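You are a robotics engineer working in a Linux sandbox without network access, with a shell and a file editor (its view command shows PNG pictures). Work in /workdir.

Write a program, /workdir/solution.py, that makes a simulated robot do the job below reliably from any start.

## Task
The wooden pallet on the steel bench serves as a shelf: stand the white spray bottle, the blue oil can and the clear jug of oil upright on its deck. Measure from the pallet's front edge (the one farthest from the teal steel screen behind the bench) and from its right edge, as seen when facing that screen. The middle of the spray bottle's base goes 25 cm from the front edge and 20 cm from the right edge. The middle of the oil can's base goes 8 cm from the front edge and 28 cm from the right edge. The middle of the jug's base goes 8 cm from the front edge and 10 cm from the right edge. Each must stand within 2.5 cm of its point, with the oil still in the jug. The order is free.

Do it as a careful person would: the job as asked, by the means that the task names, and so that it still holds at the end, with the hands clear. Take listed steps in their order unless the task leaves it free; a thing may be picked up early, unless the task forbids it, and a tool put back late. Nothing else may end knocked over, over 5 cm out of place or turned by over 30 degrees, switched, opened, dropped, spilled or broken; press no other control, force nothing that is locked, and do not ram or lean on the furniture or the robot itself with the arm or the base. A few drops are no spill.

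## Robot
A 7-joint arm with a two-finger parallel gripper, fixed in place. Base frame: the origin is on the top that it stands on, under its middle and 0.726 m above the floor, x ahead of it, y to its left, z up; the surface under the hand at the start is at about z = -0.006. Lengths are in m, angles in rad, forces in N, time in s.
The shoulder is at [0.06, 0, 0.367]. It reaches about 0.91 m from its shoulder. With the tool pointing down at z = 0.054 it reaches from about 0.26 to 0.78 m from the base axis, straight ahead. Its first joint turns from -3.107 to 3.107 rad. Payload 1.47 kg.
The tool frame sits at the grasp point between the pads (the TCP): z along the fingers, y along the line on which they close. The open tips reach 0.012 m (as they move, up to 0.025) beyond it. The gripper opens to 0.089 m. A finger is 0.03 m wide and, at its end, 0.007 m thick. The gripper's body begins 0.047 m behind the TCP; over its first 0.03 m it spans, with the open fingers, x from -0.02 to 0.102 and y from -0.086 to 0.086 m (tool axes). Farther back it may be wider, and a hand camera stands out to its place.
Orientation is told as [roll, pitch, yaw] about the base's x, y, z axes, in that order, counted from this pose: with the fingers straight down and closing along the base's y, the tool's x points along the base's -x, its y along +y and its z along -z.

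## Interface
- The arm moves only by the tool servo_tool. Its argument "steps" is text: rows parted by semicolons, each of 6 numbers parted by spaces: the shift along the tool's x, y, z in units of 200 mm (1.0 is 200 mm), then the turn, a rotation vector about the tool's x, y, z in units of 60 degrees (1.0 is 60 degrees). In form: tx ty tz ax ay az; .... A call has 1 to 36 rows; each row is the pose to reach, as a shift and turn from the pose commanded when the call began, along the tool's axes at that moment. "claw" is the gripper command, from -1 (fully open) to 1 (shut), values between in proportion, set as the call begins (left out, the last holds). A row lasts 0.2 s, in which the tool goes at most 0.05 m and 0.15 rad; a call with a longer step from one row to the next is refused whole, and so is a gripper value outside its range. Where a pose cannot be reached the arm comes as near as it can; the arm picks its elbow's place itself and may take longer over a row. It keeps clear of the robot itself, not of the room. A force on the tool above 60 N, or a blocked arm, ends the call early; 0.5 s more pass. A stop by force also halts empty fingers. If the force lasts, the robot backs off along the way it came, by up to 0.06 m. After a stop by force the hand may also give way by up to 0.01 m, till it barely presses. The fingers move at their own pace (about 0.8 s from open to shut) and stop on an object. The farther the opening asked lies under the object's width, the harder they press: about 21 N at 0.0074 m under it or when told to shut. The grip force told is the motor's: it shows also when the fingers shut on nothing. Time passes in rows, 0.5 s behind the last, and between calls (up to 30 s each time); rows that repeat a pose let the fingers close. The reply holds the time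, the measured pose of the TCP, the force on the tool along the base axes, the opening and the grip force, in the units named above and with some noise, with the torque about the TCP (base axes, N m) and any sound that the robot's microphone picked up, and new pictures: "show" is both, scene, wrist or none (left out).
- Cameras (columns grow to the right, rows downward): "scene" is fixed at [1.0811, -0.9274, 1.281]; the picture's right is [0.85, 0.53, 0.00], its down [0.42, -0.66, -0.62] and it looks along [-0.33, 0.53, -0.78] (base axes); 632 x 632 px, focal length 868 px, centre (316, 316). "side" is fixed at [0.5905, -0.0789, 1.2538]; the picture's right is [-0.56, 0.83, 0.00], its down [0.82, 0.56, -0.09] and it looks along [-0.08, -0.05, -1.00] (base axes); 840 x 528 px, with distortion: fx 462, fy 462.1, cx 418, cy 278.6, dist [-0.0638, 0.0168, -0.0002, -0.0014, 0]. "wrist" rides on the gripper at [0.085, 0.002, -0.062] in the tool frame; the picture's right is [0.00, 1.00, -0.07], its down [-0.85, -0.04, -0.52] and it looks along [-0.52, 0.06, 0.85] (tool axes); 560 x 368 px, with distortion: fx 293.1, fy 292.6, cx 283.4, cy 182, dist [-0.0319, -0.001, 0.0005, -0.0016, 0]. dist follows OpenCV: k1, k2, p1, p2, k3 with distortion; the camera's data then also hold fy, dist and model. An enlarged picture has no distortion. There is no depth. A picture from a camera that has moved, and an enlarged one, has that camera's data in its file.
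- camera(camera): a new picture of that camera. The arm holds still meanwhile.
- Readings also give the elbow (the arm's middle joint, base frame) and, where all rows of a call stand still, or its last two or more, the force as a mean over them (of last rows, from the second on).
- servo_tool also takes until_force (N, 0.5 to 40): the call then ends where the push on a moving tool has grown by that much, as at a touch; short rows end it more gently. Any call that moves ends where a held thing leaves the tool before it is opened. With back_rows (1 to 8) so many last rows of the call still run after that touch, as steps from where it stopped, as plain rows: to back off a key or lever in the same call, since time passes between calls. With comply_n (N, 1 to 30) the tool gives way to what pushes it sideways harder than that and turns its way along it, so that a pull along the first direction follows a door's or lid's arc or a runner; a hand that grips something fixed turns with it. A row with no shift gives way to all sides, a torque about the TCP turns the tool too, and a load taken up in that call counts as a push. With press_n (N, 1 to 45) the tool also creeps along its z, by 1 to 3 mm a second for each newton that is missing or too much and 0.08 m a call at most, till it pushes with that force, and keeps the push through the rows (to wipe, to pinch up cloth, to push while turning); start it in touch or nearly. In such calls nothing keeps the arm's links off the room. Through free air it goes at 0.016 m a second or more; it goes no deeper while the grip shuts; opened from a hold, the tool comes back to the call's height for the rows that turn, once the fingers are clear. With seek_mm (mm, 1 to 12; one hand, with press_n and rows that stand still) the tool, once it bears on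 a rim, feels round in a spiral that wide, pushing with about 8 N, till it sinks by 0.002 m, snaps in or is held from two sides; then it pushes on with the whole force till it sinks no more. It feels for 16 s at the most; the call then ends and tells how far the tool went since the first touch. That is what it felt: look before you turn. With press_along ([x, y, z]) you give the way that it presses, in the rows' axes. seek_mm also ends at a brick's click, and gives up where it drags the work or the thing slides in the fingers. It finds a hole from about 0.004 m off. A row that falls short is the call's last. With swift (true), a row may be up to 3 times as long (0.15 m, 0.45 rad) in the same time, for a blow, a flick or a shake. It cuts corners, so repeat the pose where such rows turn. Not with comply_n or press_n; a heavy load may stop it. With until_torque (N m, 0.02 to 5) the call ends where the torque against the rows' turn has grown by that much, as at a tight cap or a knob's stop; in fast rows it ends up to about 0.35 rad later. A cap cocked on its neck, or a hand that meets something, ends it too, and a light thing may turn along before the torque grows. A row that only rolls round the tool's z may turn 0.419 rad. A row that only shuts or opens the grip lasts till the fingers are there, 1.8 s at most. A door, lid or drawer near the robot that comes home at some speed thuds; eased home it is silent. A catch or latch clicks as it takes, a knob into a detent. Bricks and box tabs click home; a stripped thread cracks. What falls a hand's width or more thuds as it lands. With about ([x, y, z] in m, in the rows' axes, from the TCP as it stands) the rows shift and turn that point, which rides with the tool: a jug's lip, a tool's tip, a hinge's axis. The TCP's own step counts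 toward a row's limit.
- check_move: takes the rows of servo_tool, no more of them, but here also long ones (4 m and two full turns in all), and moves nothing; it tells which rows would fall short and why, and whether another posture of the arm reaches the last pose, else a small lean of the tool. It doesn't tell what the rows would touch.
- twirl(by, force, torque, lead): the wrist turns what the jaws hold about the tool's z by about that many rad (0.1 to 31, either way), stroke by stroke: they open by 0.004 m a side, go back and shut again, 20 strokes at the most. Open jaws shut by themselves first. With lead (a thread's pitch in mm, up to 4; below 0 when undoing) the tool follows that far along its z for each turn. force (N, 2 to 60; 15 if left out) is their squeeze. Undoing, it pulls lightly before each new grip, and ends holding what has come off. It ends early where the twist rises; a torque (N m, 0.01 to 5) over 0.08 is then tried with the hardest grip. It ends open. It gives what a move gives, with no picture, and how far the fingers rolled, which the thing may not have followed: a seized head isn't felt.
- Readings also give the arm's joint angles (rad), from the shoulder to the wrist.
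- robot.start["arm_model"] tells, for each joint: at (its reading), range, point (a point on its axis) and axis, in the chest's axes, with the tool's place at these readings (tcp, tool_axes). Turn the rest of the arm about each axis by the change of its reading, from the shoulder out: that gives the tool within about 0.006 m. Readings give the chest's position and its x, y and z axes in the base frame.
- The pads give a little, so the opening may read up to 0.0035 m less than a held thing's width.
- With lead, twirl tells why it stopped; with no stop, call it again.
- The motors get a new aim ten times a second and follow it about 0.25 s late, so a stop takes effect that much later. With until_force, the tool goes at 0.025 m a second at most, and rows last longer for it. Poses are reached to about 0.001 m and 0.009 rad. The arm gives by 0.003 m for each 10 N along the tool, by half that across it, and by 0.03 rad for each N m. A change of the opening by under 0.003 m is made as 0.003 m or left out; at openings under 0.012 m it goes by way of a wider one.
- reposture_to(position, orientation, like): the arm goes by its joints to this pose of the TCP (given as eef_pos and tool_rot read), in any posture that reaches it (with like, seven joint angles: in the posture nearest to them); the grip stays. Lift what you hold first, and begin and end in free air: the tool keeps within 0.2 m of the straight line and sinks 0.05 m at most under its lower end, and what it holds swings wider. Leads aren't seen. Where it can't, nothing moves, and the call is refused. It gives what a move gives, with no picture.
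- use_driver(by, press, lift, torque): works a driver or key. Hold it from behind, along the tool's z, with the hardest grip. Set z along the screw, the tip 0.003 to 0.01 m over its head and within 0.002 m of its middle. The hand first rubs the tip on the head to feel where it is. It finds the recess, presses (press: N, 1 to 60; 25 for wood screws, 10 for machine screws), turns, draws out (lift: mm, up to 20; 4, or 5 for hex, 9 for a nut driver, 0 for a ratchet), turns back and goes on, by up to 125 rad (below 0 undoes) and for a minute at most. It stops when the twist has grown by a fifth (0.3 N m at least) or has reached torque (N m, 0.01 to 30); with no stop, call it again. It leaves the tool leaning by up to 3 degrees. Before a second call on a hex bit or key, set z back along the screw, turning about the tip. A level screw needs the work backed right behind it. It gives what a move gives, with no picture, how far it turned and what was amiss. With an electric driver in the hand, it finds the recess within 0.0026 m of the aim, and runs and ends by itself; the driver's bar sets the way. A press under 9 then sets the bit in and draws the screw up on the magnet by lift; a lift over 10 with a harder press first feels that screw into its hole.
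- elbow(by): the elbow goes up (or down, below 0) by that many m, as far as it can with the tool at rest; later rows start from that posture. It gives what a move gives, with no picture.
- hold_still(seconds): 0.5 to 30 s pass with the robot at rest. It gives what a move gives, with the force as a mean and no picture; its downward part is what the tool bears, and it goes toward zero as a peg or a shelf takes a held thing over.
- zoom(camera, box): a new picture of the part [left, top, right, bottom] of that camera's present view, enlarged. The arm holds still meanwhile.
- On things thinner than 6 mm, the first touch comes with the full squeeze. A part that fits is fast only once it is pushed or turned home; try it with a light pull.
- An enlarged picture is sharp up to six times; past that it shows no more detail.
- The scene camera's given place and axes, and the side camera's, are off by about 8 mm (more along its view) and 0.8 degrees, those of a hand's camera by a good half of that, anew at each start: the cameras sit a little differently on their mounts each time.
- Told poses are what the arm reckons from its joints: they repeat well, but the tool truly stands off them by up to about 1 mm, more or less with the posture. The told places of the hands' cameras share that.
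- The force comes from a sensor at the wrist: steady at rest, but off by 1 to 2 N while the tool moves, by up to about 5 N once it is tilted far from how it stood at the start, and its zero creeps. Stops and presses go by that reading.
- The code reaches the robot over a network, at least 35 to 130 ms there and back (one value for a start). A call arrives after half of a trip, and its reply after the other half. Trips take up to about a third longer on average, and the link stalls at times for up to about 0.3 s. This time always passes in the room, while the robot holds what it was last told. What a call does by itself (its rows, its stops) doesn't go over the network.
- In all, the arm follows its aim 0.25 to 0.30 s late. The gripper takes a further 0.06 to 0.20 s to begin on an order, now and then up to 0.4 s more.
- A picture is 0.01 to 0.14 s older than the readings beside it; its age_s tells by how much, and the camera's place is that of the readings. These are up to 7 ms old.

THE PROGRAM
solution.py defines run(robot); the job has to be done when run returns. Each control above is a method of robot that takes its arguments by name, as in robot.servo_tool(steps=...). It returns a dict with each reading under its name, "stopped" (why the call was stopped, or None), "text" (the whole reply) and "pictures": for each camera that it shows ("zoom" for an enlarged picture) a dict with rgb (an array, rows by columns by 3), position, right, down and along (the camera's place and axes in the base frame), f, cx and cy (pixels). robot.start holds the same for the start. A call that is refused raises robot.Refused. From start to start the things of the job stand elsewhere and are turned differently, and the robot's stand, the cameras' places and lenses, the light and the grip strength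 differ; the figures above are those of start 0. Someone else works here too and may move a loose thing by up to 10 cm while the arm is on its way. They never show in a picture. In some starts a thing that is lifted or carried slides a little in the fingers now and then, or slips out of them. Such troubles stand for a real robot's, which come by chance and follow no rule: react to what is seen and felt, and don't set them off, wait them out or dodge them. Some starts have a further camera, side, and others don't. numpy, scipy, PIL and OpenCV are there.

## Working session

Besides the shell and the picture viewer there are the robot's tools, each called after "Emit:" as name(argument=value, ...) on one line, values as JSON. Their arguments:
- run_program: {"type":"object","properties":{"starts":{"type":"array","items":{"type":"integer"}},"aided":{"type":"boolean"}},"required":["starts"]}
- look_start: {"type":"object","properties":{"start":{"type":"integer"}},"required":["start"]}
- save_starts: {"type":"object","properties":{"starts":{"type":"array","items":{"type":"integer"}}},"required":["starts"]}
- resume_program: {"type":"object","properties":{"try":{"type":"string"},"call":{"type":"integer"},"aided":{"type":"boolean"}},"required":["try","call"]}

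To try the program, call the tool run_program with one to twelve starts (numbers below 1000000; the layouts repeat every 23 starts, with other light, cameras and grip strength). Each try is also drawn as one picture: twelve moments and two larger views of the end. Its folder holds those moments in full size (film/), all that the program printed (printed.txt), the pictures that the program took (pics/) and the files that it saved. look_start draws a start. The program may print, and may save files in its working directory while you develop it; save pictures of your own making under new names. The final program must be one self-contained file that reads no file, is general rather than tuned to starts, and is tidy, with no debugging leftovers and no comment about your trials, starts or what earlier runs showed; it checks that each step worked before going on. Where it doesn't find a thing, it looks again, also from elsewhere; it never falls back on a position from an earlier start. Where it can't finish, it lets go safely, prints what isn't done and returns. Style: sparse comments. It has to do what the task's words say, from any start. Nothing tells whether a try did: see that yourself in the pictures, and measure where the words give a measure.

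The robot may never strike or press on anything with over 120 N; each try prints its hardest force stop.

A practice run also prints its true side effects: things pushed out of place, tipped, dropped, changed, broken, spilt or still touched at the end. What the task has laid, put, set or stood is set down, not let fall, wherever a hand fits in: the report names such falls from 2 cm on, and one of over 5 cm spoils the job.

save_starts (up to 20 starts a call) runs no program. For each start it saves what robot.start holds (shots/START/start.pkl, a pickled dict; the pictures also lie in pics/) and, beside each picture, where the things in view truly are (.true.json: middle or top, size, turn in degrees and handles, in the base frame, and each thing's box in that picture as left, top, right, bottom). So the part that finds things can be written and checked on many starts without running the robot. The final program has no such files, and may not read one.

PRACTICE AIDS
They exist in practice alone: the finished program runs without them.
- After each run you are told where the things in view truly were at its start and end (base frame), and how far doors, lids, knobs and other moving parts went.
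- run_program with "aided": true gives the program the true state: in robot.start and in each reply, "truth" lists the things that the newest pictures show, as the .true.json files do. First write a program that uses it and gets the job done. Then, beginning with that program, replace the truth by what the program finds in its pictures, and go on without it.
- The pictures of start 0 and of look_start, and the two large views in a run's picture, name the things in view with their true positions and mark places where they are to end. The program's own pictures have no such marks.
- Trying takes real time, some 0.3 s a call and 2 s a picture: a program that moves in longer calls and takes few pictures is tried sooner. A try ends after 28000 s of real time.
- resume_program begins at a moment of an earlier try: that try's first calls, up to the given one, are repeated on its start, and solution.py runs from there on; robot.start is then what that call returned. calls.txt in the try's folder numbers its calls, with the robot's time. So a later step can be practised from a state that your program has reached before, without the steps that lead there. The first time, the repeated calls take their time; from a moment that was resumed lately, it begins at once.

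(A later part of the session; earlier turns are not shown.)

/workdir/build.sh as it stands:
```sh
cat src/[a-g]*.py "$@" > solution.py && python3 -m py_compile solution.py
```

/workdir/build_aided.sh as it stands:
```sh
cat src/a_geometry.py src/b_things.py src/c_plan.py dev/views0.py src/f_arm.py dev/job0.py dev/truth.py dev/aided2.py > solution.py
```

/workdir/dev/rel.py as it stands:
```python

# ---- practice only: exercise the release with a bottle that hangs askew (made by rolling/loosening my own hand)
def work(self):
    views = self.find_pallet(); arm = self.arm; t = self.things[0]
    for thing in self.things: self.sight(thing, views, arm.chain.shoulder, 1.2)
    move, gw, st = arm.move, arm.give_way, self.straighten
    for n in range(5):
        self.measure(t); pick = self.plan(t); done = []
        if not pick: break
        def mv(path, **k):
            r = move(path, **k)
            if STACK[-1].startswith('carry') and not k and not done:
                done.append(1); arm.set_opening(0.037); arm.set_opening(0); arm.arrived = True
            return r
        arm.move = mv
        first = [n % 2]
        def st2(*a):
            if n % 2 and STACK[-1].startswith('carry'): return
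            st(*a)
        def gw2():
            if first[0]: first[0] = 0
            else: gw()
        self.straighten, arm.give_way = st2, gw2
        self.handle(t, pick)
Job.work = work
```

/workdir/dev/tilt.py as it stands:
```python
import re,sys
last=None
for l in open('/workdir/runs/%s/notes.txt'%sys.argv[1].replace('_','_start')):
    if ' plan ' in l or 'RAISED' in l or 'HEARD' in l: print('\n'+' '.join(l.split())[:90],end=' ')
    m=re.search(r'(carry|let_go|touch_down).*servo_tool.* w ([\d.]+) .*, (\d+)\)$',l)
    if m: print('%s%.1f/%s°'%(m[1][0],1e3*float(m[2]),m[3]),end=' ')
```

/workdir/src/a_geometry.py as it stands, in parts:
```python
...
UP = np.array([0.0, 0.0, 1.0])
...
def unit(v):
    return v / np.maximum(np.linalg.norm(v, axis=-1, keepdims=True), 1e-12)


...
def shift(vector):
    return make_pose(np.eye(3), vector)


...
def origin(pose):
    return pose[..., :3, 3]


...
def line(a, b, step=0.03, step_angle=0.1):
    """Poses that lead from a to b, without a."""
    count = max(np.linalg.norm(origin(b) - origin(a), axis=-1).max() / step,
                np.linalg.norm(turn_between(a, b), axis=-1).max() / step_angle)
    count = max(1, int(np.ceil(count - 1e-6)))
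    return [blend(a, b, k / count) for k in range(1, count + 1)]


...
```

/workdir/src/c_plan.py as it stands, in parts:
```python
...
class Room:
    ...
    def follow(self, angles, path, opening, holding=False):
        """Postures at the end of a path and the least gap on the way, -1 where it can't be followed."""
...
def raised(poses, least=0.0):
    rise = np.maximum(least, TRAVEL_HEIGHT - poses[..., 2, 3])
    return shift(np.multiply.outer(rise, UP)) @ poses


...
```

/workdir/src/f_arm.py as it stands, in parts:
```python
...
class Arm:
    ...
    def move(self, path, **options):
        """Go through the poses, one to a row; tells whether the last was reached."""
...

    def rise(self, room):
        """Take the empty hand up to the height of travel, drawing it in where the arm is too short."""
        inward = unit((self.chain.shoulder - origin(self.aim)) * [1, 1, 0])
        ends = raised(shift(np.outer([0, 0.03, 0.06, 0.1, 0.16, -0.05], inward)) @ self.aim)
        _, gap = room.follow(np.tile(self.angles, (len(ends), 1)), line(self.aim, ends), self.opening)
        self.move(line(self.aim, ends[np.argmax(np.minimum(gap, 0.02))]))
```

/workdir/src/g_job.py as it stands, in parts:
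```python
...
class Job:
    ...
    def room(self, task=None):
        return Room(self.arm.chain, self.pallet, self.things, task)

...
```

View /workdir/runs/019_start1014/film.png

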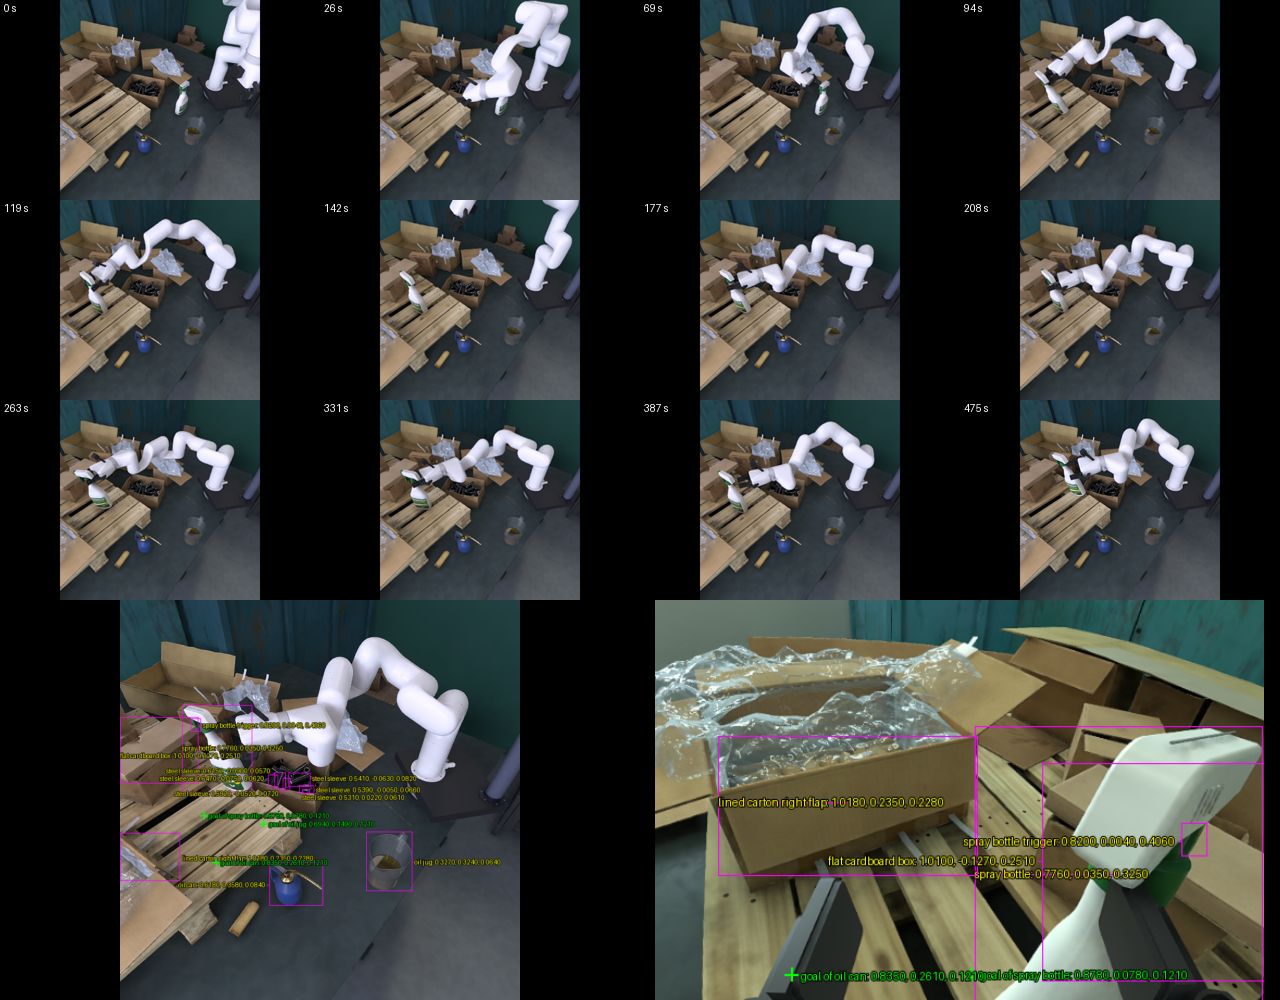

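```bash
cd /workdir && sed -n 18,76p src/c_plan.py
```

```text
]
# Balls (x, y, z, radius) in the tool frame.
HAND_BALLS = [(0, 0, -0.15, 0.05), (0, 0.02, -0.11, 0.038), (0, -0.02, -0.11, 0.038), (0, -0.045, -0.17, 0.014),
              (-0.04, 0, -0.09, 0.024), (-0.04, 0, -0.11, 0.024), (0.092, 0, -0.076, 0.024), (0.058, 0, -0.107, 0.014)]
STRETCHED_ELBOW = 0.60
LEAST_GAP = 0.008
CARRY_CLEARANCE = 0.03


def jaw_balls(opening):
    half = opening / 2
    return np.array([(x, side * y, z, radius) for side in (1, -1) for x, y, z, radius in (
        (0.007, half + 0.005, 0.012, 0.011), (-0.007, half + 0.005, 0.012, 0.011), (0, half + 0.004, -0.008, 0.016),
        (0, half + 0.01, -0.032, 0.016), (0, 0.036 + 0.72 * half, -0.058, 0.02), (0, 0.027, -0.072, 0.03))])


class Chain:
    """Kinematics for many postures at once."""

    def __init__(self, start):
        model = start["arm_model"]
        chest = make_pose(np.array(start["chest axes"]).T, start["chest position"])
        self.low, self.high = (np.array(model["range"]) + [0.06, -0.06]).T
        self.points = transform(chest, np.array(model["point"]))
        self.axes = unit(np.array(model["axis"]) @ chest[:3, :3].T)
        self.tool = chest @ make_pose(np.array(model["tool_axes"]).T, model["tcp"])
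        links = self.links(-np.array([model["at"]]))
        (self.points,), (self.axes,) = self.joints(links)
        self.tool = links[0, 6] @ self.tool
        self.shoulder = self.points[0]

        balls = [(link, *(self.shoulder + middle), radius) for link, a, b, radius in ARM_RODS
                 for middle in np.linspace(a, b, 2 + int(np.linalg.norm(np.subtract(b, a)) / 0.05))]
        balls += [(6, *transform(self.tool, np.array([ball[:3]]))[0], ball[3]) for ball in HAND_BALLS]
        balls = np.array(balls)
        self.ball_link, self.ball_middle, self.ball_radius = balls[:, 0].astype(int), balls[:, 1:4], balls[:, 4]
        self.may_meet = np.nonzero(np.subtract.outer(self.ball_link, self.ball_link) >= 3)

    def links(self, angles):
        links = shift(self.points) @ turn(angles[:, :, None] * self.axes) @ shift(-self.points)
        for k in range(1, 7):
            links[:, k] = links[:, k - 1] @ links[:, k]
        return links

    def joints(self, links):
        turns = links[..., :3, :3]
        return (np.einsum("nkij,kj->nki", turns, self.points) + origin(links),
                np.einsum("nkij,kj->nki", turns, self.axes))

    def tool_pose(self, angles):
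        return self.links(angles)[:, 6] @ self.tool

    def solve(self, poses, angles, rounds=8):
        """Least joint motion from angles to the poses, as the arm itself does it; also who got there."""
        angles, busy = angles.copy(), np.arange(len(angles))
        for _ in range(rounds):
            if not len(busy):
                break
            links = self.links(angles[busy])
```

```bash
cd /workdir && python - <<'E'
p='src/f_arm.py'; s=open(p).read()
i=s.index('    def rise(self, room):')
s=s[:i]+'''    def rise(self, room):
        """Take the empty hand back and then up to the height of travel, drawing it in where the arm is too short."""
        inward = unit((self.chain.shoulder - origin(self.aim)) * [1, 1, 0])
        back, drawn = np.array(list(product((0.05, 0.025, 0), (0, 0.03, 0.06, 0.1, 0.16, -0.05)))).T
        corners = self.aim @ shift(np.outer(back, -UP))
        path = line(self.aim, corners) + line(corners, raised(shift(np.outer(drawn, inward)) @ corners))
        _, gap = room.follow(np.tile(self.angles, (len(corners), 1)), path, self.opening)
        self.move([poses[np.argmax(np.minimum(gap, 0.02))] for poses in path])
'''
open(p,'w').write(s)
E
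sh build.sh dev/trace.py dev/rel.py; python -c "import solution"; cat dev/tplan.py dev/env.py dev/truth.py
```

```text
import pickle,json,time,sys
exec(''.join(open(f'/workdir/src/{f}.py').read() for f in ['a_geometry','b_things','c_plan']))
np.set_printoptions(precision=2,suppress=True,linewidth=170)
exec(open('/workdir/dev/truth.py').read())
for i in ([int(a) for a in sys.argv[1:]] or range(23)):
    s=pickle.load(open(f'shots/{i}/start.pkl','rb')); ch=Chain(s)
    tr=json.load(open(f'shots/{i}/pics/000_scene.true.json'))['things']
    things=[SprayBottle(),OilCan(),Jug()]; pal=true_pallet(tr)
    for t in things: t.pose,t.scale=true_pose(tr,t.name)
    for t in things:
        t0=time.time(); room=Room(ch,pal,things,t); p=plan_pick(room,t,t.grasps())
        if p:
            z=p.grasp.pose[:3,2]
            print(i,t.name[:3],'%.2f'%p.cost,'az%4.0f t%3.0f'%(np.degrees(np.arctan2(z[1],z[0])),np.degrees(np.arccos(-z[2]))),'%.1fs'%(time.time()-t0),end=' | ' if t.name!='jug' else '\n')
        else: print(i,t.name,'NONE','%.1fs'%(time.time()-t0))
        t.pose=upright(t.spot(pal),ch.bearing(t.spot(pal))+np.pi)
import pickle,glob,sys,time,os
sys.path.insert(0,'/workdir/dev')
from show import sheet
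exec(''.join(open(f).read() for f in sorted(glob.glob('/workdir/src/[a-e]*.py'))))
exec(open('/workdir/dev/truth.py').read())
np.set_printoptions(precision=2,suppress=True,linewidth=200)
LOGS=sorted(p for p in glob.glob('/workdir/runs/*/log.pkl') if p.split('/')[-2][:3]>='008' and '008_start5' not in p and '008_start13' not in p)
def load(p): return [l for l in pickle.load(open(p,'rb')) if l['cam']=='wrist']
def nm(p): return p.split('/')[-2].replace('_start','_')
def mk(l,c=None):
    v=View(l['pic'],l['tool'],l['w']); v.log=l
    if c: v.adjust(*c[:2])
    return v
def calib(p,redo=False):
    f=p.replace('log.pkl','cal.pkl')
    if os.path.exists(f) and not redo: return pickle.load(open(f,'rb'))
    L=load(p); S=[mk(l) for l in L if l['tag']=='survey'][:5]; P=[mk(l) for l in L if l['tag']=='pallet']
    p0,q0=spot_pallet(S); c=mount_correction(S+P)
    for v in S+P: v.adjust(c,np.zeros(3))
    p1,q1=fit_pallet(P,p0); r=(c,colour_cast(S+P,p1),p1,p0,q0,q1); pickle.dump(r,open(f,'wb')); return r
def trace(run):
    T=pickle.load(open(glob.glob('/workdir/runs/%s/trace.pkl'%run.replace('_','_start'))[0],'rb'))
    for l in T['log']: l['pic']['rgb']=cv2.imdecode(l['pic']['rgb'],1)
    return T
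def ol(v,t,s,K=400): return draw(v,t,s.pose,s.scale,K=K,cols=np.vstack(list(outline(t,stretched(s.pose,s.scale),v,.004).values())))
def br(s): return 'None' if s is None else '%s yaw %4.0f lean %2.0f s %s q %.2f'%((origin(s.pose)*1e3).round(),np.degrees(yaw_of(s.pose)),np.degrees(lean_of(s.pose)),s.scale,s.quality)
def true_pallet(tr):
    p = {x['name']: x for x in tr}['front of the pallet']
    return upright(p['top'], np.radians(p['yaw'])) @ shift([0.215, -0.1845, 0])
def true_pose(tr, name):
    t = {x['name']: x for x in tr}['oil jug' if name == 'jug' else name]; sc = np.ones(3)
    if name == 'oil can': sc = np.array(t['size']) / [.1847, .078, .185]
    off = {'oil can': .027 * sc[0], 'jug': -.0145, 'spray bottle': .003}[name]
    return upright([*t['centre'][:2], t['foot_top_z'][0]], np.radians(t['yaw'])) @ shift([off, 0, 0]), sc

def errs(p, s, c, j):
    """each (x, y, deg) as told; returns errors in mm from the visible-edge goals"""
    import numpy as np
    def R(d): d=np.radians(d); return np.array([[np.cos(d),-np.sin(d)],[np.sin(d),np.cos(d)]])
    corner=np.array(p[:2])+R(p[2])@[.215,-.1845]; out=[]
    for t,o,g in ((s,.003,(.25,.2)),(c,.027,(.08,.28)),(j,-.0145,(.08,.1))):
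        b=np.array(t[:2])+R(t[2])@[o,0]; l=R(p[2]).T@(b-corner); out.append(np.round(1e3*(l-[-g[1],g[0]])))
    return out
```

Emit:
run_program(starts=[1014], aided=true)

```text
start 1014: the program ran to its end; ended at 492 s after 320 calls; force stops 0; side effects: none; picture: runs/020_start1014/film.png
truly, at the start (base frame, m): spray bottle middle [0.341, 0.103, 0.126], turned -141.0 degrees; front of the pallet top [0.85, 0.146, 0.121], turned -142.0 degrees; oil can middle [0.618, 0.358, 0.084], turned -49.0 degrees; oil jug middle [0.327, 0.324, 0.064], turned -140.0 degrees; spray bottle trigger middle [0.369, 0.126, 0.216], turned to -0.0 degrees (shut 0.0, open 20.0)
truly, at the end (base frame, m): spray bottle middle [0.846, 0.081, 0.256], turned 131.0 degrees; front of the pallet top [0.85, 0.146, 0.121], turned -142.0 degrees; oil can middle [0.618, 0.358, 0.084], turned -49.0 degrees; oil jug middle [0.327, 0.324, 0.064], turned -140.0 degrees; spray bottle trigger middle [0.87, 0.053, 0.346], turned to -0.0 degrees (shut 0.0, open 20.0); lined carton right flap middle [1.018, 0.235, 0.228], turned to 256.0 degrees (shut 0.0, open 256.0); flat cardboard box middle [1.01, -0.127, 0.251], turned 141.0 degrees; steel sleeve middle [0.647, -0.075, 0.062], turned -118.0 degrees; steel sleeve middle [0.609, -0.032, 0.057], turned -13.0 degrees; steel sleeve middle [0.592, -0.052, 0.072], turned -94.0 degrees; steel sleeve middle [0.662, -0.057, 0.032], turned -19.0 degrees; steel sleeve middle [0.615, -0.09, 0.057], turned -112.0 degrees; steel sleeve middle [0.539, -0.005, 0.066], turned 8.0 degrees; steel sleeve middle [0.541, -0.063, 0.082], turned -157.0 degrees; steel sleeve middle [0.531, 0.022, 0.061], turned 62.0 degrees; steel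 sleeve middle [0.645, -0.104, 0.046], turned 4.0 degrees
truly, parts that move: spray bottle trigger turns from 0 (shut) to 20 (open) degrees: -0 at the start, -0 to -0 on the way, -0 at the end; flapped carton left flap turns from 0 (shut) to 130 (open) degrees: 130 at the start, 130 to 130 on the way, 130 at the end; flapped carton right flap turns from 0 (shut) to 178 (open) degrees: 178 at the start, 178 to 178 on the way, 178 at the end; flapped carton near flap turns from 0 (shut) to 186 (open) degrees: 186 at the start, 186 to 186 on the way, 186 at the end; lined carton right flap turns from 0 (shut) to 256 (open) degrees: 256 at the start, 256 to 256 on the way, 256 at the end; lined carton near flap turns from 0 (shut) to 186 (open) degrees: 186 at the start, 186 to 186 on the way, 186 at the end
Not done: the spray bottle isn't on its point.
Not done: the oil can isn't on its point.
Not done: the jug isn't on its point.
```

```bash
cd /workdir && sh build.sh dev/trace.py; python -c "import solution"; python dev/tilt.py 020_1014 | cut -c1-1500
```

```text
52.3 plan spray bottle #10 -> cost 2.79 [0.001 0.003 0.203] [ 0.085 -0.974 -0.208] c32.4/0° c32.0/0° c34.8/12° c34.8/12° c34.8/7° c34.8/6° t34.8/6° l44.4/6° l45.2/6° l45.2/0° l45.2/0° l0.0/2° 
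131.7 plan spray bottle #15 -> cost 0.34 [0.003 0.003 0.204] [-0.422 -0.906 -0.035] c32.4/1° c32.4/1° c36.4/9° c34.4/9° t34.0/9° l44.0/10° l44.4/10° l44.4/12° l44.8/8° l33.6/8° l32.4/0° l32.4/1° l32.4/1° t32.4/1° l45.2/0° l45.2/0° l45.2/0° l45.2/0° l0.0/0° 
225.0 plan spray bottle #20 -> cost 0.39 [0.003 0.002 0.204] [-0.642 -0.766 -0.035] c32.4/0° c32.4/0° c36.8/14° c35.2/13° c35.2/7° c35.2/7° t34.8/7° l45.2/7° l45.2/7° l45.2/0° l45.2/0° l0.0/2° 
302.8 plan spray bottle #25 -> cost 0.36 [0.003 0.002 0.204] [-0.642 -0.766 -0.035] c32.4/0° c32.4/0° c36.8/14° c35.2/13° t35.2/13° l45.2/13° l45.2/14° l45.2/15° l45.2/14° l34.4/10° l32.4/2° l32.4/2° l32.4/2° t32.4/2° l44.4/2° l44.4/1° l44.8/1° l44.8/1° l44.4/1° l44.8/1° l44.8/0° l44.8/0° l44.8/0° l44.8/1° l44.4/1° l44.8/1° l44.8/0° l44.8/0° l44.8/0° l44.8/0° l0.0/0° 
424.1 plan spray bottle #30 -> cost 0.37 [0.003 0.002 0.204] [-0.642 -0.766 -0.035] c32.4/0° c34.4/12° c36.0/11° c34.4/11° c34.4/9° c34.4/8° t34.4/8° l44.4/8° l44.4/7° l44.4/7° l44.4/7° l44.8/0° l44.8/0° l0.0/4° 
```

Emit:
run_program(starts=[1013,1016,1017,1018,1019,1020,1021,1022])

```text
start 1013: the program ran to its end; ended at 208 s after 103 calls; force stops 0; side effects: none; picture: runs/021_start1013/film.png
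truly, at the start (base frame, m): spray bottle middle [0.257, 0.443, 0.13], turned -132.0 degrees; front of the pallet top [0.743, 0.215, 0.125], turned -134.0 degrees; oil can middle [0.637, 0.734, 0.092], turned -47.0 degrees; oil jug middle [0.331, 0.13, 0.067], turned -138.0 degrees; spray bottle trigger middle [0.282, 0.47, 0.22], turned to -0.0 degrees (shut 0.0, open 20.0)
truly, at the end (base frame, m): spray bottle middle [0.781, 0.16, 0.26], turned 142.0 degrees; front of the pallet top [0.743, 0.215, 0.125], turned -134.0 degrees; oil can middle [0.637, 0.734, 0.092], turned -47.0 degrees; oil jug middle [0.569, 0.195, 0.197], turned -149.0 degrees; lined carton near flap middle [0.817, 0.586, 0.27], turned to 186.0 degrees (shut 0.0, open 186.0); loose paper wrapper middle [0.631, 0.447, 0.004], its own corners [[0.646, 0.494, 0.0], [0.595, 0.412, -0.001], [0.625, 0.394, -0.005], [0.676, 0.476, -0.003]], 38% lying open
truly, parts that move: spray bottle trigger turns from 0 (shut) to 20 (open) degrees: -0 at the start, -0 to -0 on the way, -0 at the end; flapped carton left flap turns from 0 (shut) to 130 (open) degrees: 130 at the start, 130 to 130 on the way, 130 at the end; flapped carton right flap turns from 0 (shut) to 178 (open) degrees: 178 at the start, 178 to 178 on the way, 178 at the end; lined carton right flap turns from 0 (shut) to 256 (open) degrees: 256 at the start, 256 to 256 on the way, 256 at the end; lined carton near flap turns from 0 (shut) to 186 (open) degrees: 186 at the start, 186 to 186 on the way, 186 at the end
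The spray bottle stands 2 mm from its point.
Not done: the oil can isn't on its point.
The jug stands 6 mm from its point.

start 1016: the program ran to its end; ended at 313 s after 161 calls; force stops 0; side effects: none; picture: runs/021_start1016/film.png
truly, at the start (base frame, m): spray bottle middle [0.608, 0.256, 0.127], turned -138.0 degrees; front of the pallet top [0.866, 0.166, 0.122], turned -141.0 degrees; oil can middle [0.533, 0.384, 0.09], turned -49.0 degrees; oil jug middle [0.239, 0.054, 0.065], turned -136.0 degrees; spray bottle trigger middle [0.636, 0.281, 0.217], turned to -0.0 degrees (shut 0.0, open 20.0); flapped carton near flap middle [0.293, -0.151, 0.086], turned to 186.0 degrees (shut 0.0, open 186.0); rusty steel sleeve middle [0.574, -0.087, 0.085], turned 159.0 degrees; flapped carton left flap middle [0.461, -0.217, 0.121], turned to 130.0 degrees (shut 0.0, open 130.0); steel sleeve middle [0.556, -0.059, 0.058], turned 4.0 degrees; steel sleeve middle [0.573, -0.003, 0.046], turned 9.0 degrees; steel sleeve middle [0.587, -0.057, 0.059], turned -50.0 degrees; steel sleeve middle [0.62, -0.068, 0.083], turned 145.0 degrees; steel sleeve middle [0.535, -0.029, 0.01], turned -86.0 degrees; steel sleeve middle [0.559, -0.028, 0.01], turned -86.0 degrees
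truly, at the end (base frame, m): spray bottle middle [0.897, 0.107, 0.257], turned -141.0 degrees; front of the pallet top [0.866, 0.166, 0.122], turned -141.0 degrees; oil can middle [0.84, 0.316, 0.22], turned -79.0 degrees; oil jug middle [0.707, 0.154, 0.195], turned -86.0 degrees; spray bottle trigger middle [0.925, 0.13, 0.347], turned to -0.0 degrees (shut 0.0, open 20.0); lined carton right flap middle [1.033, 0.257, 0.229], turned to 256.0 degrees (shut 0.0, open 256.0); paper wrapper middle [0.997, 0.397, 0.157], its own corners [[0.971, 0.354, 0.159], [1.035, 0.424, 0.159], [1.023, 0.44, 0.152], [0.954, 0.373, 0.152]], 29% lying open; lined carton near flap middle [0.985, 0.524, 0.267], turned to 186.0 degrees (shut 0.0, open 186.0); paper wrapper middle [1.018, 0.376, 0.158], its own corners [[1.045, 0.418, 0.163], [0.979, 0.349, 0.162], [0.992, 0.333, 0.15], [1.061, 0.4, 0.15]], 28% lying open; paper wrapper middle [1.029, 0.365, 0.137], its own corners [[1.055, 0.407, 0.142], [0.989, 0.338, 0.141], [1.005, 0.321, 0.13], [1.072, 0.39, 0.132]], 28% lying open; paper wrapper middle [1.062, 0.332, 0.158], its own corners [[1.036, 0.289, 0.16], [1.099, 0.359, 0.16], [1.088, 0.375, 0.152], [1.019, 0.308, 0.152]], 28% lying open; paper wrapper middle [1.052, 0.342, 0.137], its own corners [[1.026, 0.3, 0.143], [1.092, 0.369, 0.142], [1.078, 0.384, 0.13], [1.01, 0.316, 0.13]], 29% lying open; loose paper wrapper middle [0.783, 0.409, 0.001], its own corners [[0.804, 0.454, -0.003], [0.744, 0.379, -0.004], [0.771, 0.358, -0.008], [0.831, 0.433, -0.006]], 38% lying open; paper wrapper middle [1.083, 0.311, 0.158], its own corners [[1.109, 0.353, 0.161], [1.044, 0.284, 0.16], [1.057, 0.269, 0.148], [1.126, 0.335, 0.149]], 29% lying open; paper wrapper middle [1.056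, 0.481, 0.138], its own corners [[1.081, 0.524, 0.14], [1.015, 0.455, 0.14], [1.033, 0.436, 0.131], [1.099, 0.505, 0.135]], 29% lying open; paper wrapper middle [1.086, 0.447, 0.158], its own corners [[1.113, 0.488, 0.165], [1.048, 0.419, 0.164], [1.059, 0.406, 0.148], [1.127, 0.473, 0.15]], 28% lying open
truly, parts that move: spray bottle trigger turns from 0 (shut) to 20 (open) degrees: -0 at the start, -0 to -0 on the way, -0 at the end; flapped carton near flap turns from 0 (shut) to 186 (open) degrees: 186 at the start, 186 to 186 on the way, 186 at the end; flapped carton left flap turns from 0 (shut) to 130 (open) degrees: 130 at the start, 130 to 130 on the way, 130 at the end; flapped carton right flap turns from 0 (shut) to 178 (open) degrees: 178 at the start, 178 to 178 on the way, 178 at the end; lined carton right flap turns from 0 (shut) to 256 (open) degrees: 256 at the start, 256 to 256 on the way, 256 at the end; small carton near flap turns from 0 (shut) to 172 (open) degrees: 172 at the start, 172 to 172 on the way, 172 at the end; lined carton near flap turns from 0 (shut) to 186 (open) degrees: 186 at the start, 186 to 186 on the way, 186 at the end
jug: the jug isn't where it was
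The spray bottle stands 0 mm from its point.
The oil can stands 4 mm from its point.
The jug stands 6 mm from its point.

start 1017: the program ran to its end; ended at 262 s after 128 calls; force stops 0; side effects: none; picture: runs/021_start1017/film.png
truly, at the start (base frame, m): spray bottle middle [0.358, 0.137, 0.126], turned 179.0 degrees; front of the pallet top [0.689, -0.38, 0.121], turned 180.0 degrees; oil can middle [0.717, 0.028, 0.085], turned -88.0 degrees; oil jug middle [0.242, 0.008, 0.063], turned -178.0 degrees; flapped carton left flap middle [0.133, -0.418, 0.119], turned to 130.0 degrees (shut 0.0, open 130.0); rusty steel sleeve middle [0.282, -0.373, 0.083], turned 147.0 degrees; steel sleeve middle [0.331, -0.364, 0.081], turned 134.0 degrees; steel sleeve middle [0.271, -0.342, 0.057], turned -8.0 degrees; steel sleeve middle [0.301, -0.347, 0.058], turned -61.0 degrees; steel sleeve middle [0.298, -0.291, 0.045], turned -3.0 degrees; steel sleeve middle [0.341, -0.361, 0.059], turned -90.0 degrees; steel sleeve middle [0.385, -0.342, 0.066], turned -61.0 degrees; steel sleeve middle [0.36, -0.408, 0.071], turned -163.0 degrees
truly, at the end (base frame, m): spray bottle middle [0.676, -0.445, 0.256], turned 148.0 degrees; front of the pallet top [0.689, -0.38, 0.121], turned 180.0 degrees; oil can middle [0.769, -0.251, 0.215], turned -122.0 degrees; oil jug middle [0.558, -0.271, 0.193], turned 177.0 degrees; spray bottle trigger middle [0.707, -0.464, 0.346], turned to -0.0 degrees (shut 0.0, open 20.0); lined carton near flap middle [1.009, -0.179, 0.266], turned to 186.0 degrees (shut 0.0, open 186.0); lined carton right flap middle [0.876, -0.416, 0.228], turned to 256.0 degrees (shut 0.0, open 256.0); paper wrapper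 middle [0.937, -0.285, 0.156], its own corners [[0.89, -0.302, 0.158], [0.983, -0.288, 0.158], [0.985, -0.269, 0.15], [0.889, -0.276, 0.15]], 29% lying open; paper wrapper middle [0.936, -0.269, 0.136], its own corners [[0.982, -0.253, 0.14], [0.888, -0.264, 0.14], [0.889, -0.288, 0.129], [0.985, -0.277, 0.13]], 30% lying open; paper wrapper middle [0.94, -0.315, 0.157], its own corners [[0.987, -0.3, 0.161], [0.893, -0.311, 0.161], [0.893, -0.331, 0.149], [0.988, -0.323, 0.148]], 28% lying open; paper wrapper middle [0.942, -0.33, 0.136], its own corners [[0.989, -0.314, 0.14], [0.894, -0.325, 0.14], [0.895, -0.349, 0.129], [0.99, -0.338, 0.131]], 28% lying open; paper wrapper middle [0.946, -0.376, 0.156], its own corners [[0.899, -0.393, 0.159], [0.992, -0.379, 0.158], [0.993, -0.36, 0.151], [0.897, -0.368, 0.151]], 28% lying open; loose paper wrapper middle [0.78, -0.14, 0.0], its own corners [[0.825, -0.118, -0.005], [0.731, -0.138, -0.005], [0.738, -0.172, -0.009], [0.832, -0.152, -0.007]], 38% lying open; paper wrapper middle [0.945, -0.363, 0.136], its own corners [[0.898, -0.379, 0.142], [0.993, -0.367, 0.141], [0.992, -0.346, 0.129], [0.896, -0.356, 0.129]], 29% lying open; paper wrapper middle [0.949, -0.406, 0.156], its own corners [[0.996, -0.39, 0.16], [0.902, -0.402, 0.159], [0.902, -0.422, 0.146], [0.997, -0.415, 0.148]], 29% lying open; paper wrapper middle [0.948, -0.391, 0.136], its own corners [[0.994, -0.373, 0.139], [0.899, -0.385, 0.139], [0.901, -0.41, 0.13], [0.996, -0.399, 0.131]], 29% lying open
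truly, parts that move: flapped carton left flap turns from 0 (shut) to 130 (open) degrees: 130 at the start, 130 to 130 on the way, 130 at the end; spray bottle trigger turns from 0 (shut) to 20 (open) degrees: -0 at the start, -0 to -0 on the way, -0 at the end; lined carton right flap turns from 0 (shut) to 256 (open) degrees: 256 at the start, 256 to 256 on the way, 256 at the end; lined carton near flap turns from 0 (shut) to 186 (open) degrees: 186 at the start, 186 to 186 on the way, 186 at the end; flapped carton near flap turns from 0 (shut) to 186 (open) degrees: 186 at the start, 186 to 186 on the way, 186 at the end
The spray bottle stands 2 mm from its point.
The oil can stands 1 mm from its point.
The jug stands 3 mm from its point.

start 1018: the program ran to its end; ended at 251 s after 123 calls; force stops 0; side effects: none; picture: runs/021_start1018/film.png
truly, at the start (base frame, m): spray bottle middle [0.531, 0.063, 0.13], turned 179.0 degrees; front of the pallet top [0.854, -0.343, 0.125], turned -179.0 degrees; oil can middle [0.674, 0.072, 0.085], turned -93.0 degrees; oil jug middle [0.343, -0.072, 0.068], turned 179.0 degrees; spray bottle trigger middle [0.567, 0.062, 0.221], turned to -0.0 degrees (shut 0.0, open 20.0)
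truly, at the end (base frame, m): spray bottle middle [0.843, -0.407, 0.26], turned -156.0 degrees; front of the pallet top [0.854, -0.343, 0.125], turned -179.0 degrees; oil can middle [0.923, -0.22, 0.215], turned -112.0 degrees; oil jug middle [0.724, -0.25, 0.198], turned -143.0 degrees; spray bottle trigger middle [0.876, -0.393, 0.351], turned to -0.0 degrees (shut 0.0, open 20.0); lined carton right flap middle [1.042, -0.374, 0.233], turned to 256.0 degrees (shut 0.0, open 256.0); paper wrapper middle [1.099, -0.241, 0.161], its own corners [[1.053, -0.259, 0.162], [1.146, -0.243, 0.162], [1.147, -0.224, 0.155], [1.051, -0.233, 0.155]], 29% lying open; lined carton near flap middle [1.169, -0.133, 0.27], turned to 186.0 degrees (shut 0.0, open 186.0); paper wrapper middle [1.098, -0.225, 0.141], its own corners [[1.144, -0.207, 0.145], [1.05, -0.221, 0.144], [1.052, -0.245, 0.134], [1.147, -0.232, 0.135]], 30% lying open; paper wrapper middle [1.104, -0.271, 0.162], its own corners [[1.15, -0.254, 0.166], [1.056, -0.268, 0.166], [1.057, -0.288, 0.153], [1.152, -0.278, 0.153]], 28% lying open; paper wrapper middle [1.106, -0.286, 0.141], its own corners [[1.152, -0.268, 0.145], [1.057, -0.282, 0.145], [1.059, -0.306, 0.134], [1.154, -0.293, 0.135]], 28% lying open; paper wrapper middle [1.111, -0.332, 0.161], its own corners [[1.065, -0.35, 0.163], [1.157, -0.334, 0.163], [1.158, -0.314, 0.156], [1.062, -0.325, 0.156]], 28% lying open; loose paper wrapper middle [0.939, -0.1, 0.005], its own corners [[0.983, -0.077, 0.0], [0.889, -0.099, -0.001], [0.897, -0.133, -0.004], [0.991, -0.111, -0.002]], 38% lying open; paper wrapper middle [1.109, -0.319, 0.141], its own corners [[1.063, -0.336, 0.147], [1.157, -0.322, 0.146], [1.156, -0.301, 0.133], [1.061, -0.313, 0.134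]], 29% lying open; paper wrapper middle [1.115, -0.362, 0.161], its own corners [[1.162, -0.344, 0.165], [1.068, -0.359, 0.164], [1.068, -0.379, 0.151], [1.163, -0.369, 0.153]], 29% lying open; paper wrapper middle [1.117, -0.38, 0.141], its own corners [[1.071, -0.397, 0.146], [1.165, -0.383, 0.146], [1.163, -0.362, 0.133], [1.068, -0.375, 0.134]], 28% lying open
truly, parts that move: spray bottle trigger turns from 0 (shut) to 20 (open) degrees: -0 at the start, -0 to -0 on the way, -0 at the end; flapped carton near flap turns from 0 (shut) to 186 (open) degrees: 186 at the start, 186 to 186 on the way, 186 at the end; flapped carton left flap turns from 0 (shut) to 130 (open) degrees: 130 at the start, 130 to 130 on the way, 130 at the end; lined carton right flap turns from 0 (shut) to 256 (open) degrees: 256 at the start, 256 to 256 on the way, 256 at the end; lined carton near flap turns from 0 (shut) to 186 (open) degrees: 186 at the start, 186 to 186 on the way, 186 at the end
The spray bottle stands 1 mm from its point.
The oil can stands 8 mm from its point.
The jug stands 1 mm from its point.

start 1019: the program ran to its end; ended at 256 s after 130 calls; force stops 0; side effects: none; picture: runs/021_start1019/film.png
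truly, at the start (base frame, m): spray bottle middle [0.378, 0.214, 0.133], turned -129.0 degrees; front of the pallet top [0.855, 0.295, 0.128], turned -134.0 degrees; oil can middle [0.415, 0.55, 0.084], turned -47.0 degrees; oil jug middle [0.192, 0.199, 0.07], turned -118.0 degrees; flapped carton near flap middle [0.325, -0.089, 0.092], turned to 186.0 degrees (shut 0.0, open 186.0); spray bottle trigger middle [0.401, 0.242, 0.223], turned to -0.0 degrees (shut 0.0, open 20.0); flapped carton right flap middle [0.339, -0.278, 0.105], turned to 178.0 degrees (shut 0.0, open 178.0); crumpled plastic bag middle [0.419, -0.214, 0.12]; flapped carton left flap middle [0.499, -0.134, 0.127], turned to 130.0 degrees (shut 0.0, open 130.0); flapped carton middle [0.425, -0.201, 0.048], turned -138.0 degrees; steel sleeve middle [0.526, 0.023, 0.016], turned -55.0 degrees; steel sleeve middle [0.545, 0.064, 0.052], turned 40.0 degrees; steel sleeve middle [0.559, 0.008, 0.064], turned 35.0 degrees; steel sleeve middle [0.545, 0.036, 0.016], turned -55.0 degrees
truly, at the end (base frame, m): spray bottle middle [0.894, 0.237, 0.263], turned 138.0 degrees; front of the pallet top [0.855, 0.295, 0.128], turned -134.0 degrees; oil can middle [0.816, 0.438, 0.214], turned -74.0 degrees; oil jug middle [0.686, 0.293, 0.2], turned 150.0 degrees; spray bottle trigger middle [0.921, 0.213, 0.353], turned to -0.0 degrees (shut 0.0, open 20.0); lined carton right flap middle [1.01, 0.406, 0.235], turned to 256.0 degrees (shut 0.0, open 256.0); paper wrapper middle [0.957, 0.54, 0.163], its own corners [[0.937, 0.495, 0.165], [0.991, 0.571, 0.165], [0.978, 0.586, 0.157], [0.917, 0.511, 0.158]], 29% lying open; lined carton near flap middle [0.93, 0.665, 0.273], turned to 186.0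 degrees (shut 0.0, open 186.0); paper wrapper middle [0.944, 0.55, 0.143], its own corners [[0.964, 0.595, 0.147], [0.908, 0.519, 0.147], [0.925, 0.503, 0.136], [0.984, 0.58, 0.138]], 30% lying open; paper wrapper middle [0.981, 0.522, 0.164], its own corners [[1.002, 0.566, 0.169], [0.945, 0.49, 0.168], [0.96, 0.476, 0.156], [1.02, 0.551, 0.155]], 28% lying open; paper wrapper middle [0.971, 0.529, 0.143], its own corners [[0.951, 0.484, 0.148], [1.008, 0.56, 0.147], [0.99, 0.575, 0.136], [0.932, 0.499, 0.138]], 29% lying open; paper wrapper middle [0.993, 0.512, 0.143], its own corners [[1.013, 0.557, 0.147], [0.956, 0.481, 0.147], [0.974, 0.465, 0.136], [1.032, 0.542, 0.138]], 28% lying open; loose paper wrapper middle [0.743, 0.526, 0.007], its own corners [[0.759, 0.574, 0.003], [0.708, 0.492, 0.002], [0.737, 0.474, -0.002], [0.788, 0.555, 0.0]], 38% lying open; paper wrapper middle [1.029, 0.483, 0.164], its own corners [[1.009, 0.438, 0.166], [1.063, 0.515, 0.166], [1.05, 0.529, 0.158], [0.989, 0.454, 0.158]], 28% lying open; paper wrapper middle [1.019, 0.492, 0.143], its own corners [[0.998, 0.447, 0.149], [1.055, 0.524, 0.148], [1.039, 0.537, 0.136], [0.98, 0.461, 0.136]], 29% lying open; paper wrapper middle [1.053, 0.465, 0.163], its own corners [[1.074, 0.51, 0.167], [1.018, 0.434, 0.166], [1.032, 0.42, 0.154], [1.092, 0.494, 0.155]], 29% lying open
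truly, parts that move: flapped carton near flap turns from 0 (shut) to 186 (open) degrees: 186 at the start, 186 to 186 on the way, 186 at the end; spray bottle trigger turns from 0 (shut) to 20 (open) degrees: -0 at the start, -0 to -0 on the way, -0 at the end; flapped carton right flap turns from 0 (shut) to 178 (open) degrees: 178 at the start, 178 to 178 on the way, 178 at the end; flapped carton left flap turns from 0 (shut) to 130 (open) degrees: 130 at the start, 130 to 130 on the way, 130 at the end; strapped carton right flap turns from 0 (shut) to 135 (open) degrees: 135 at the start, 135 to 135 on the way, 135 at the end; lined carton right flap turns from 0 (shut) to 256 (open) degrees: 256 at the start, 256 to 256 on the way, 256 at the end; lined carton near flap turns from 0 (shut) to 186 (open) degrees: 186 at the start, 186 to 186 on the way, 186 at the end
The spray bottle stands 1 mm from its point.
The oil can stands 1 mm from its point.
The jug stands 1 mm from its point.

start 1020: the program ran to its end; ended at 287 s after 139 calls; force stops 0; side effects: oil can tipped; oil can was dropped, not set down; oil can was let fall 11 cm into its place; picture: runs/021_start1020/film.png
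truly, at the start (base frame, m): spray bottle middle [0.395, 0.209, 0.131], turned -139.0 degrees; front of the pallet top [0.766, 0.168, 0.126], turned -135.0 degrees; oil can middle [0.52, 0.341, 0.094], turned -50.0 degrees; oil jug middle [0.297, 0.3, 0.068], turned -136.0 degrees; spray bottle trigger middle [0.422, 0.233, 0.221], turned to -0.0 degrees (shut 0.0, open 20.0)
truly, at the end (base frame, m): spray bottle middle [0.804, 0.113, 0.261], turned 168.0 degrees; front of the pallet top [0.766, 0.168, 0.126], turned -135.0 degrees; oil can middle [0.565, 0.469, 0.048], turned -6.0 degrees; oil jug middle [0.597, 0.16, 0.198], turned -170.0 degrees; lined carton near flap middle [0.847, 0.537, 0.271], turned to 186.0 degrees (shut 0.0, open 186.0); loose paper wrapper middle [0.672, 0.396, 0.006], its own corners [[0.676, 0.446, 0.0], [0.645, 0.354, 0.0], [0.678, 0.344, -0.004], [0.708, 0.435, -0.003]], 38% lying open; paper wrapper middle [0.859, 0.422, 0.141], its own corners [[0.88, 0.467, 0.145], [0.822, 0.392, 0.145], [0.84, 0.376, 0.134], [0.899, 0.451, 0.135]], 30% lying open; paper wrapper middle [0.872, 0.411, 0.161], its own corners [[0.851, 0.367, 0.163], [0.907, 0.442, 0.163], [0.893, 0.457, 0.155], [0.831, 0.383, 0.155]], 29% lying open
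truly, parts that move: spray bottle trigger turns from 0 (shut) to 20 (open) degrees: -0 at the start, -0 to -0 on the way, -0 at the end; flapped carton left flap turns from 0 (shut) to 130 (open) degrees: 130 at the start, 130 to 130 on the way, 130 at the end; flapped carton right flap turns from 0 (shut) to 178 (open) degrees: 178 at the start, 178 to 178 on the way, 178 at the end; lined carton right flap turns from 0 (shut) to 256 (open) degrees: 256 at the start, 256 to 256 on the way, 256 at the end; lined carton near flap turns from 0 (shut) to 186 (open) degrees: 186 at the start, 186 to 186 on the way, 186 at the end
oil can: it left the hand
The spray bottle stands 2 mm from its point.
Not done: the oil can isn't on its point.
The jug stands 3 mm from its point.

start 1021: the program ran to its end; ended at 284 s after 141 calls; force stops 0; side effects: none; picture: runs/021_start1021/film.png
truly, at the start (base frame, m): spray bottle middle [0.423, 0.349, 0.131], turned -138.0 degrees; front of the pallet top [0.852, 0.205, 0.126], turned -137.0 degrees; oil can middle [0.576, 0.483, 0.082], turned -42.0 degrees; oil jug middle [0.342, 0.09, 0.068], turned -133.0 degrees; spray bottle trigger middle [0.45, 0.374, 0.221], turned to -0.0 degrees (shut 0.0, open 20.0)
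truly, at the end (base frame, m): spray bottle middle [0.887, 0.146, 0.261], turned 143.0 degrees; front of the pallet top [0.852, 0.205, 0.126], turned -137.0 degrees; oil can middle [0.822, 0.352, 0.212], turned -75.0 degrees; oil jug middle [0.687, 0.195, 0.198], turned -133.0 degrees; lined carton right flap middle [1.013, 0.306, 0.233], turned to 256.0 degrees (shut 0.0, open 256.0); spray bottle trigger middle [0.917, 0.124, 0.351], turned to -0.0 degrees (shut 0.0, open 20.0); paper wrapper middle [0.968, 0.443, 0.161], its own corners [[0.946, 0.399, 0.163], [1.005, 0.473, 0.163], [0.992, 0.488, 0.155], [0.927, 0.417, 0.156]], 29% lying open; lined carton near flap middle [0.949, 0.57, 0.271], turned to 186.0 degrees (shut 0.0, open 186.0); paper wrapper middle [0.956, 0.455, 0.141], its own corners [[0.979, 0.498, 0.145], [0.918, 0.426, 0.145], [0.935, 0.409, 0.134], [0.998, 0.482, 0.136]], 30% lying open; paper wrapper middle [0.991, 0.424, 0.162], its own corners [[1.015, 0.467, 0.167], [0.954, 0.394, 0.166], [0.968, 0.38, 0.154], [1.032, 0.451, 0.153]], 28% lying open; paper wrapper middle [0.982, 0.432, 0.141], its own corners [[0.959, 0.388, 0.146], [1.021, 0.461, 0.145], [1.004, 0.477, 0.134], [0.941, 0.404, 0.136]], 29% lying open; paper wrapper middle [1.003, 0.414, 0.141], its own corners [[1.026, 0.458, 0.145], [0.964, 0.385, 0.145], [0.981, 0.368, 0.134], [1.044, 0.441, 0.136]], 28% lying open; paper wrapper middle [1.037, 0.383, 0.162], its own corners [[1.014, 0.339, 0.164], [1.073, 0.413, 0.164], [1.06, 0.427, 0.156], [0.996, 0.356, 0.156]], 28% lying open; paper wrapper middle [1.027, 0.392, 0.141], its own corners [[1.004, 0.348, 0.147], [1.065, 0.422, 0.146], [1.05, 0.436, 0.134], [0.987, 0.364, 0.134]], 29% lying open; loose paper wrapper middle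 [0.754, 0.442, 0.005], its own corners [[0.773, 0.489, 0.001], [0.717, 0.41, 0.0], [0.745, 0.39, -0.004], [0.801, 0.469, -0.002]], 38% lying open; paper wrapper middle [1.06, 0.364, 0.161], its own corners [[1.083, 0.407, 0.165], [1.023, 0.334, 0.164], [1.036, 0.319, 0.152], [1.101, 0.39, 0.153]], 29% lying open
truly, parts that move: spray bottle trigger turns from 0 (shut) to 20 (open) degrees: -0 at the start, -0 to -0 on the way, -0 at the end; flapped carton left flap turns from 0 (shut) to 130 (open) degrees: 130 at the start, 130 to 130 on the way, 130 at the end; flapped carton right flap turns from 0 (shut) to 178 (open) degrees: 178 at the start, 178 to 178 on the way, 178 at the end; lined carton near flap turns from 0 (shut) to 186 (open) degrees: 186 at the start, 186 to 186 on the way, 186 at the end; lined carton right flap turns from 0 (shut) to 256 (open) degrees: 256 at the start, 256 to 256 on the way, 256 at the end; flapped carton near flap turns from 0 (shut) to 186 (open) degrees: 186 at the start, 186 to 186 on the way, 186 at the end; small carton near flap turns from 0 (shut) to 172 (open) degrees: 172 at the start, 172 to 172 on the way, 172 at the end
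The spray bottle stands 1 mm from its point.
The oil can stands 0 mm from its point.
The jug stands 2 mm from its point.

start 1022: the program ran to its end; ended at 259 s after 131 calls; force stops 0; side effects: none; picture: runs/021_start1022/film.png
truly, at the start (base frame, m): spray bottle middle [0.354, 0.476, 0.128], turned -135.0 degrees; front of the pallet top [0.816, 0.283, 0.123], turned -134.0 degrees; oil can middle [0.588, 0.476, 0.09], turned -47.0 degrees; oil jug middle [0.296, 0.22, 0.065], turned -138.0 degrees; spray bottle trigger middle [0.38, 0.502, 0.218], turned to -0.0 degrees (shut 0.0, open 20.0)
truly, at the end (base frame, m): spray bottle middle [0.853, 0.227, 0.258], turned 153.0 degrees; front of the pallet top [0.816, 0.283, 0.123], turned -134.0 degrees; oil can middle [0.778, 0.422, 0.22], turned -72.0 degrees; oil jug middle [0.648, 0.268, 0.195], turned -154.0 degrees; spray bottle trigger middle [0.886, 0.21, 0.348], turned to -0.0 degrees (shut 0.0, open 20.0); lined carton right flap middle [0.97, 0.394, 0.23], turned to 256.0 degrees (shut 0.0, open 256.0); paper wrapper middle [0.917, 0.528, 0.158], its own corners [[0.897, 0.483, 0.16], [0.952, 0.56, 0.16], [0.938, 0.574, 0.152], [0.877, 0.499, 0.153]], 29% lying open; lined carton near flap middle [0.89, 0.653, 0.268], turned to 186.0 degrees (shut 0.0, open 186.0); paper wrapper middle [0.905, 0.538, 0.138], its own corners [[0.925, 0.583, 0.142], [0.868, 0.507, 0.142], [0.886, 0.492, 0.131], [0.944, 0.568, 0.133]], 30% lying open; paper wrapper middle [0.941, 0.51, 0.159], its own corners [[0.962, 0.555, 0.164], [0.906, 0.478, 0.163], [0.921, 0.465, 0.151], [0.98, 0.539, 0.15]], 28% lying open; paper wrapper middle [0.989, 0.472, 0.159], its own corners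 [[0.97, 0.426, 0.161], [1.024, 0.503, 0.161], [1.01, 0.517, 0.153], [0.95, 0.442, 0.153]], 28% lying open; paper wrapper middle [0.979, 0.48, 0.138], its own corners [[0.958, 0.435, 0.144], [1.015, 0.512, 0.143], [0.999, 0.526, 0.131], [0.941, 0.449, 0.131]], 29% lying open; paper wrapper middle [1.014, 0.454, 0.158], its own corners [[1.034, 0.499, 0.162], [0.978, 0.422, 0.161], [0.992, 0.408, 0.149], [1.053, 0.482, 0.15]], 29% lying open; loose paper wrapper middle [0.704, 0.514, 0.002], its own corners [[0.719, 0.562, -0.002], [0.668, 0.48, -0.003], [0.698, 0.461, -0.007], [0.748, 0.543, -0.005]], 38% lying open; steel sleeve middle [1.001, 0.588, 0.16], turned -128.0 degrees; paper wrapper middle [1.0, 0.589, 0.159], its own corners [[1.022, 0.633, 0.166], [0.965, 0.556, 0.165], [0.978, 0.545, 0.149], [1.037, 0.62, 0.151]], 28% lying open
truly, parts that move: spray bottle trigger turns from 0 (shut) to 20 (open) degrees: -0 at the start, -0 to -0 on the way, -0 at the end; flapped carton left flap turns from 0 (shut) to 130 (open) degrees: 130 at the start, 130 to 130 on the way, 130 at the end; flapped carton right flap turns from 0 (shut) to 178 (open) degrees: 178 at the start, 178 to 178 on the way, 178 at the end; strapped carton right flap turns from 0 (shut) to 135 (open) degrees: 135 at the start, 135 to 135 on the way, 135 at the end; lined carton right flap turns from 0 (shut) to 256 (open) degrees: 256 at the start, 256 to 256 on the way, 256 at the end; lined carton near flap turns from 0 (shut) to 186 (open) degrees: 186 at the start, 186 to 186 on the way, 186 at the end; small carton near flap turns from 0 (shut) to 172 (open) degrees: 172 at the start, 172 to 172 on the way, 172 at the end
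The spray bottle stands 1 mm from its point.
The oil can stands 8 mm from its point.
The jug stands 2 mm from its point.
```

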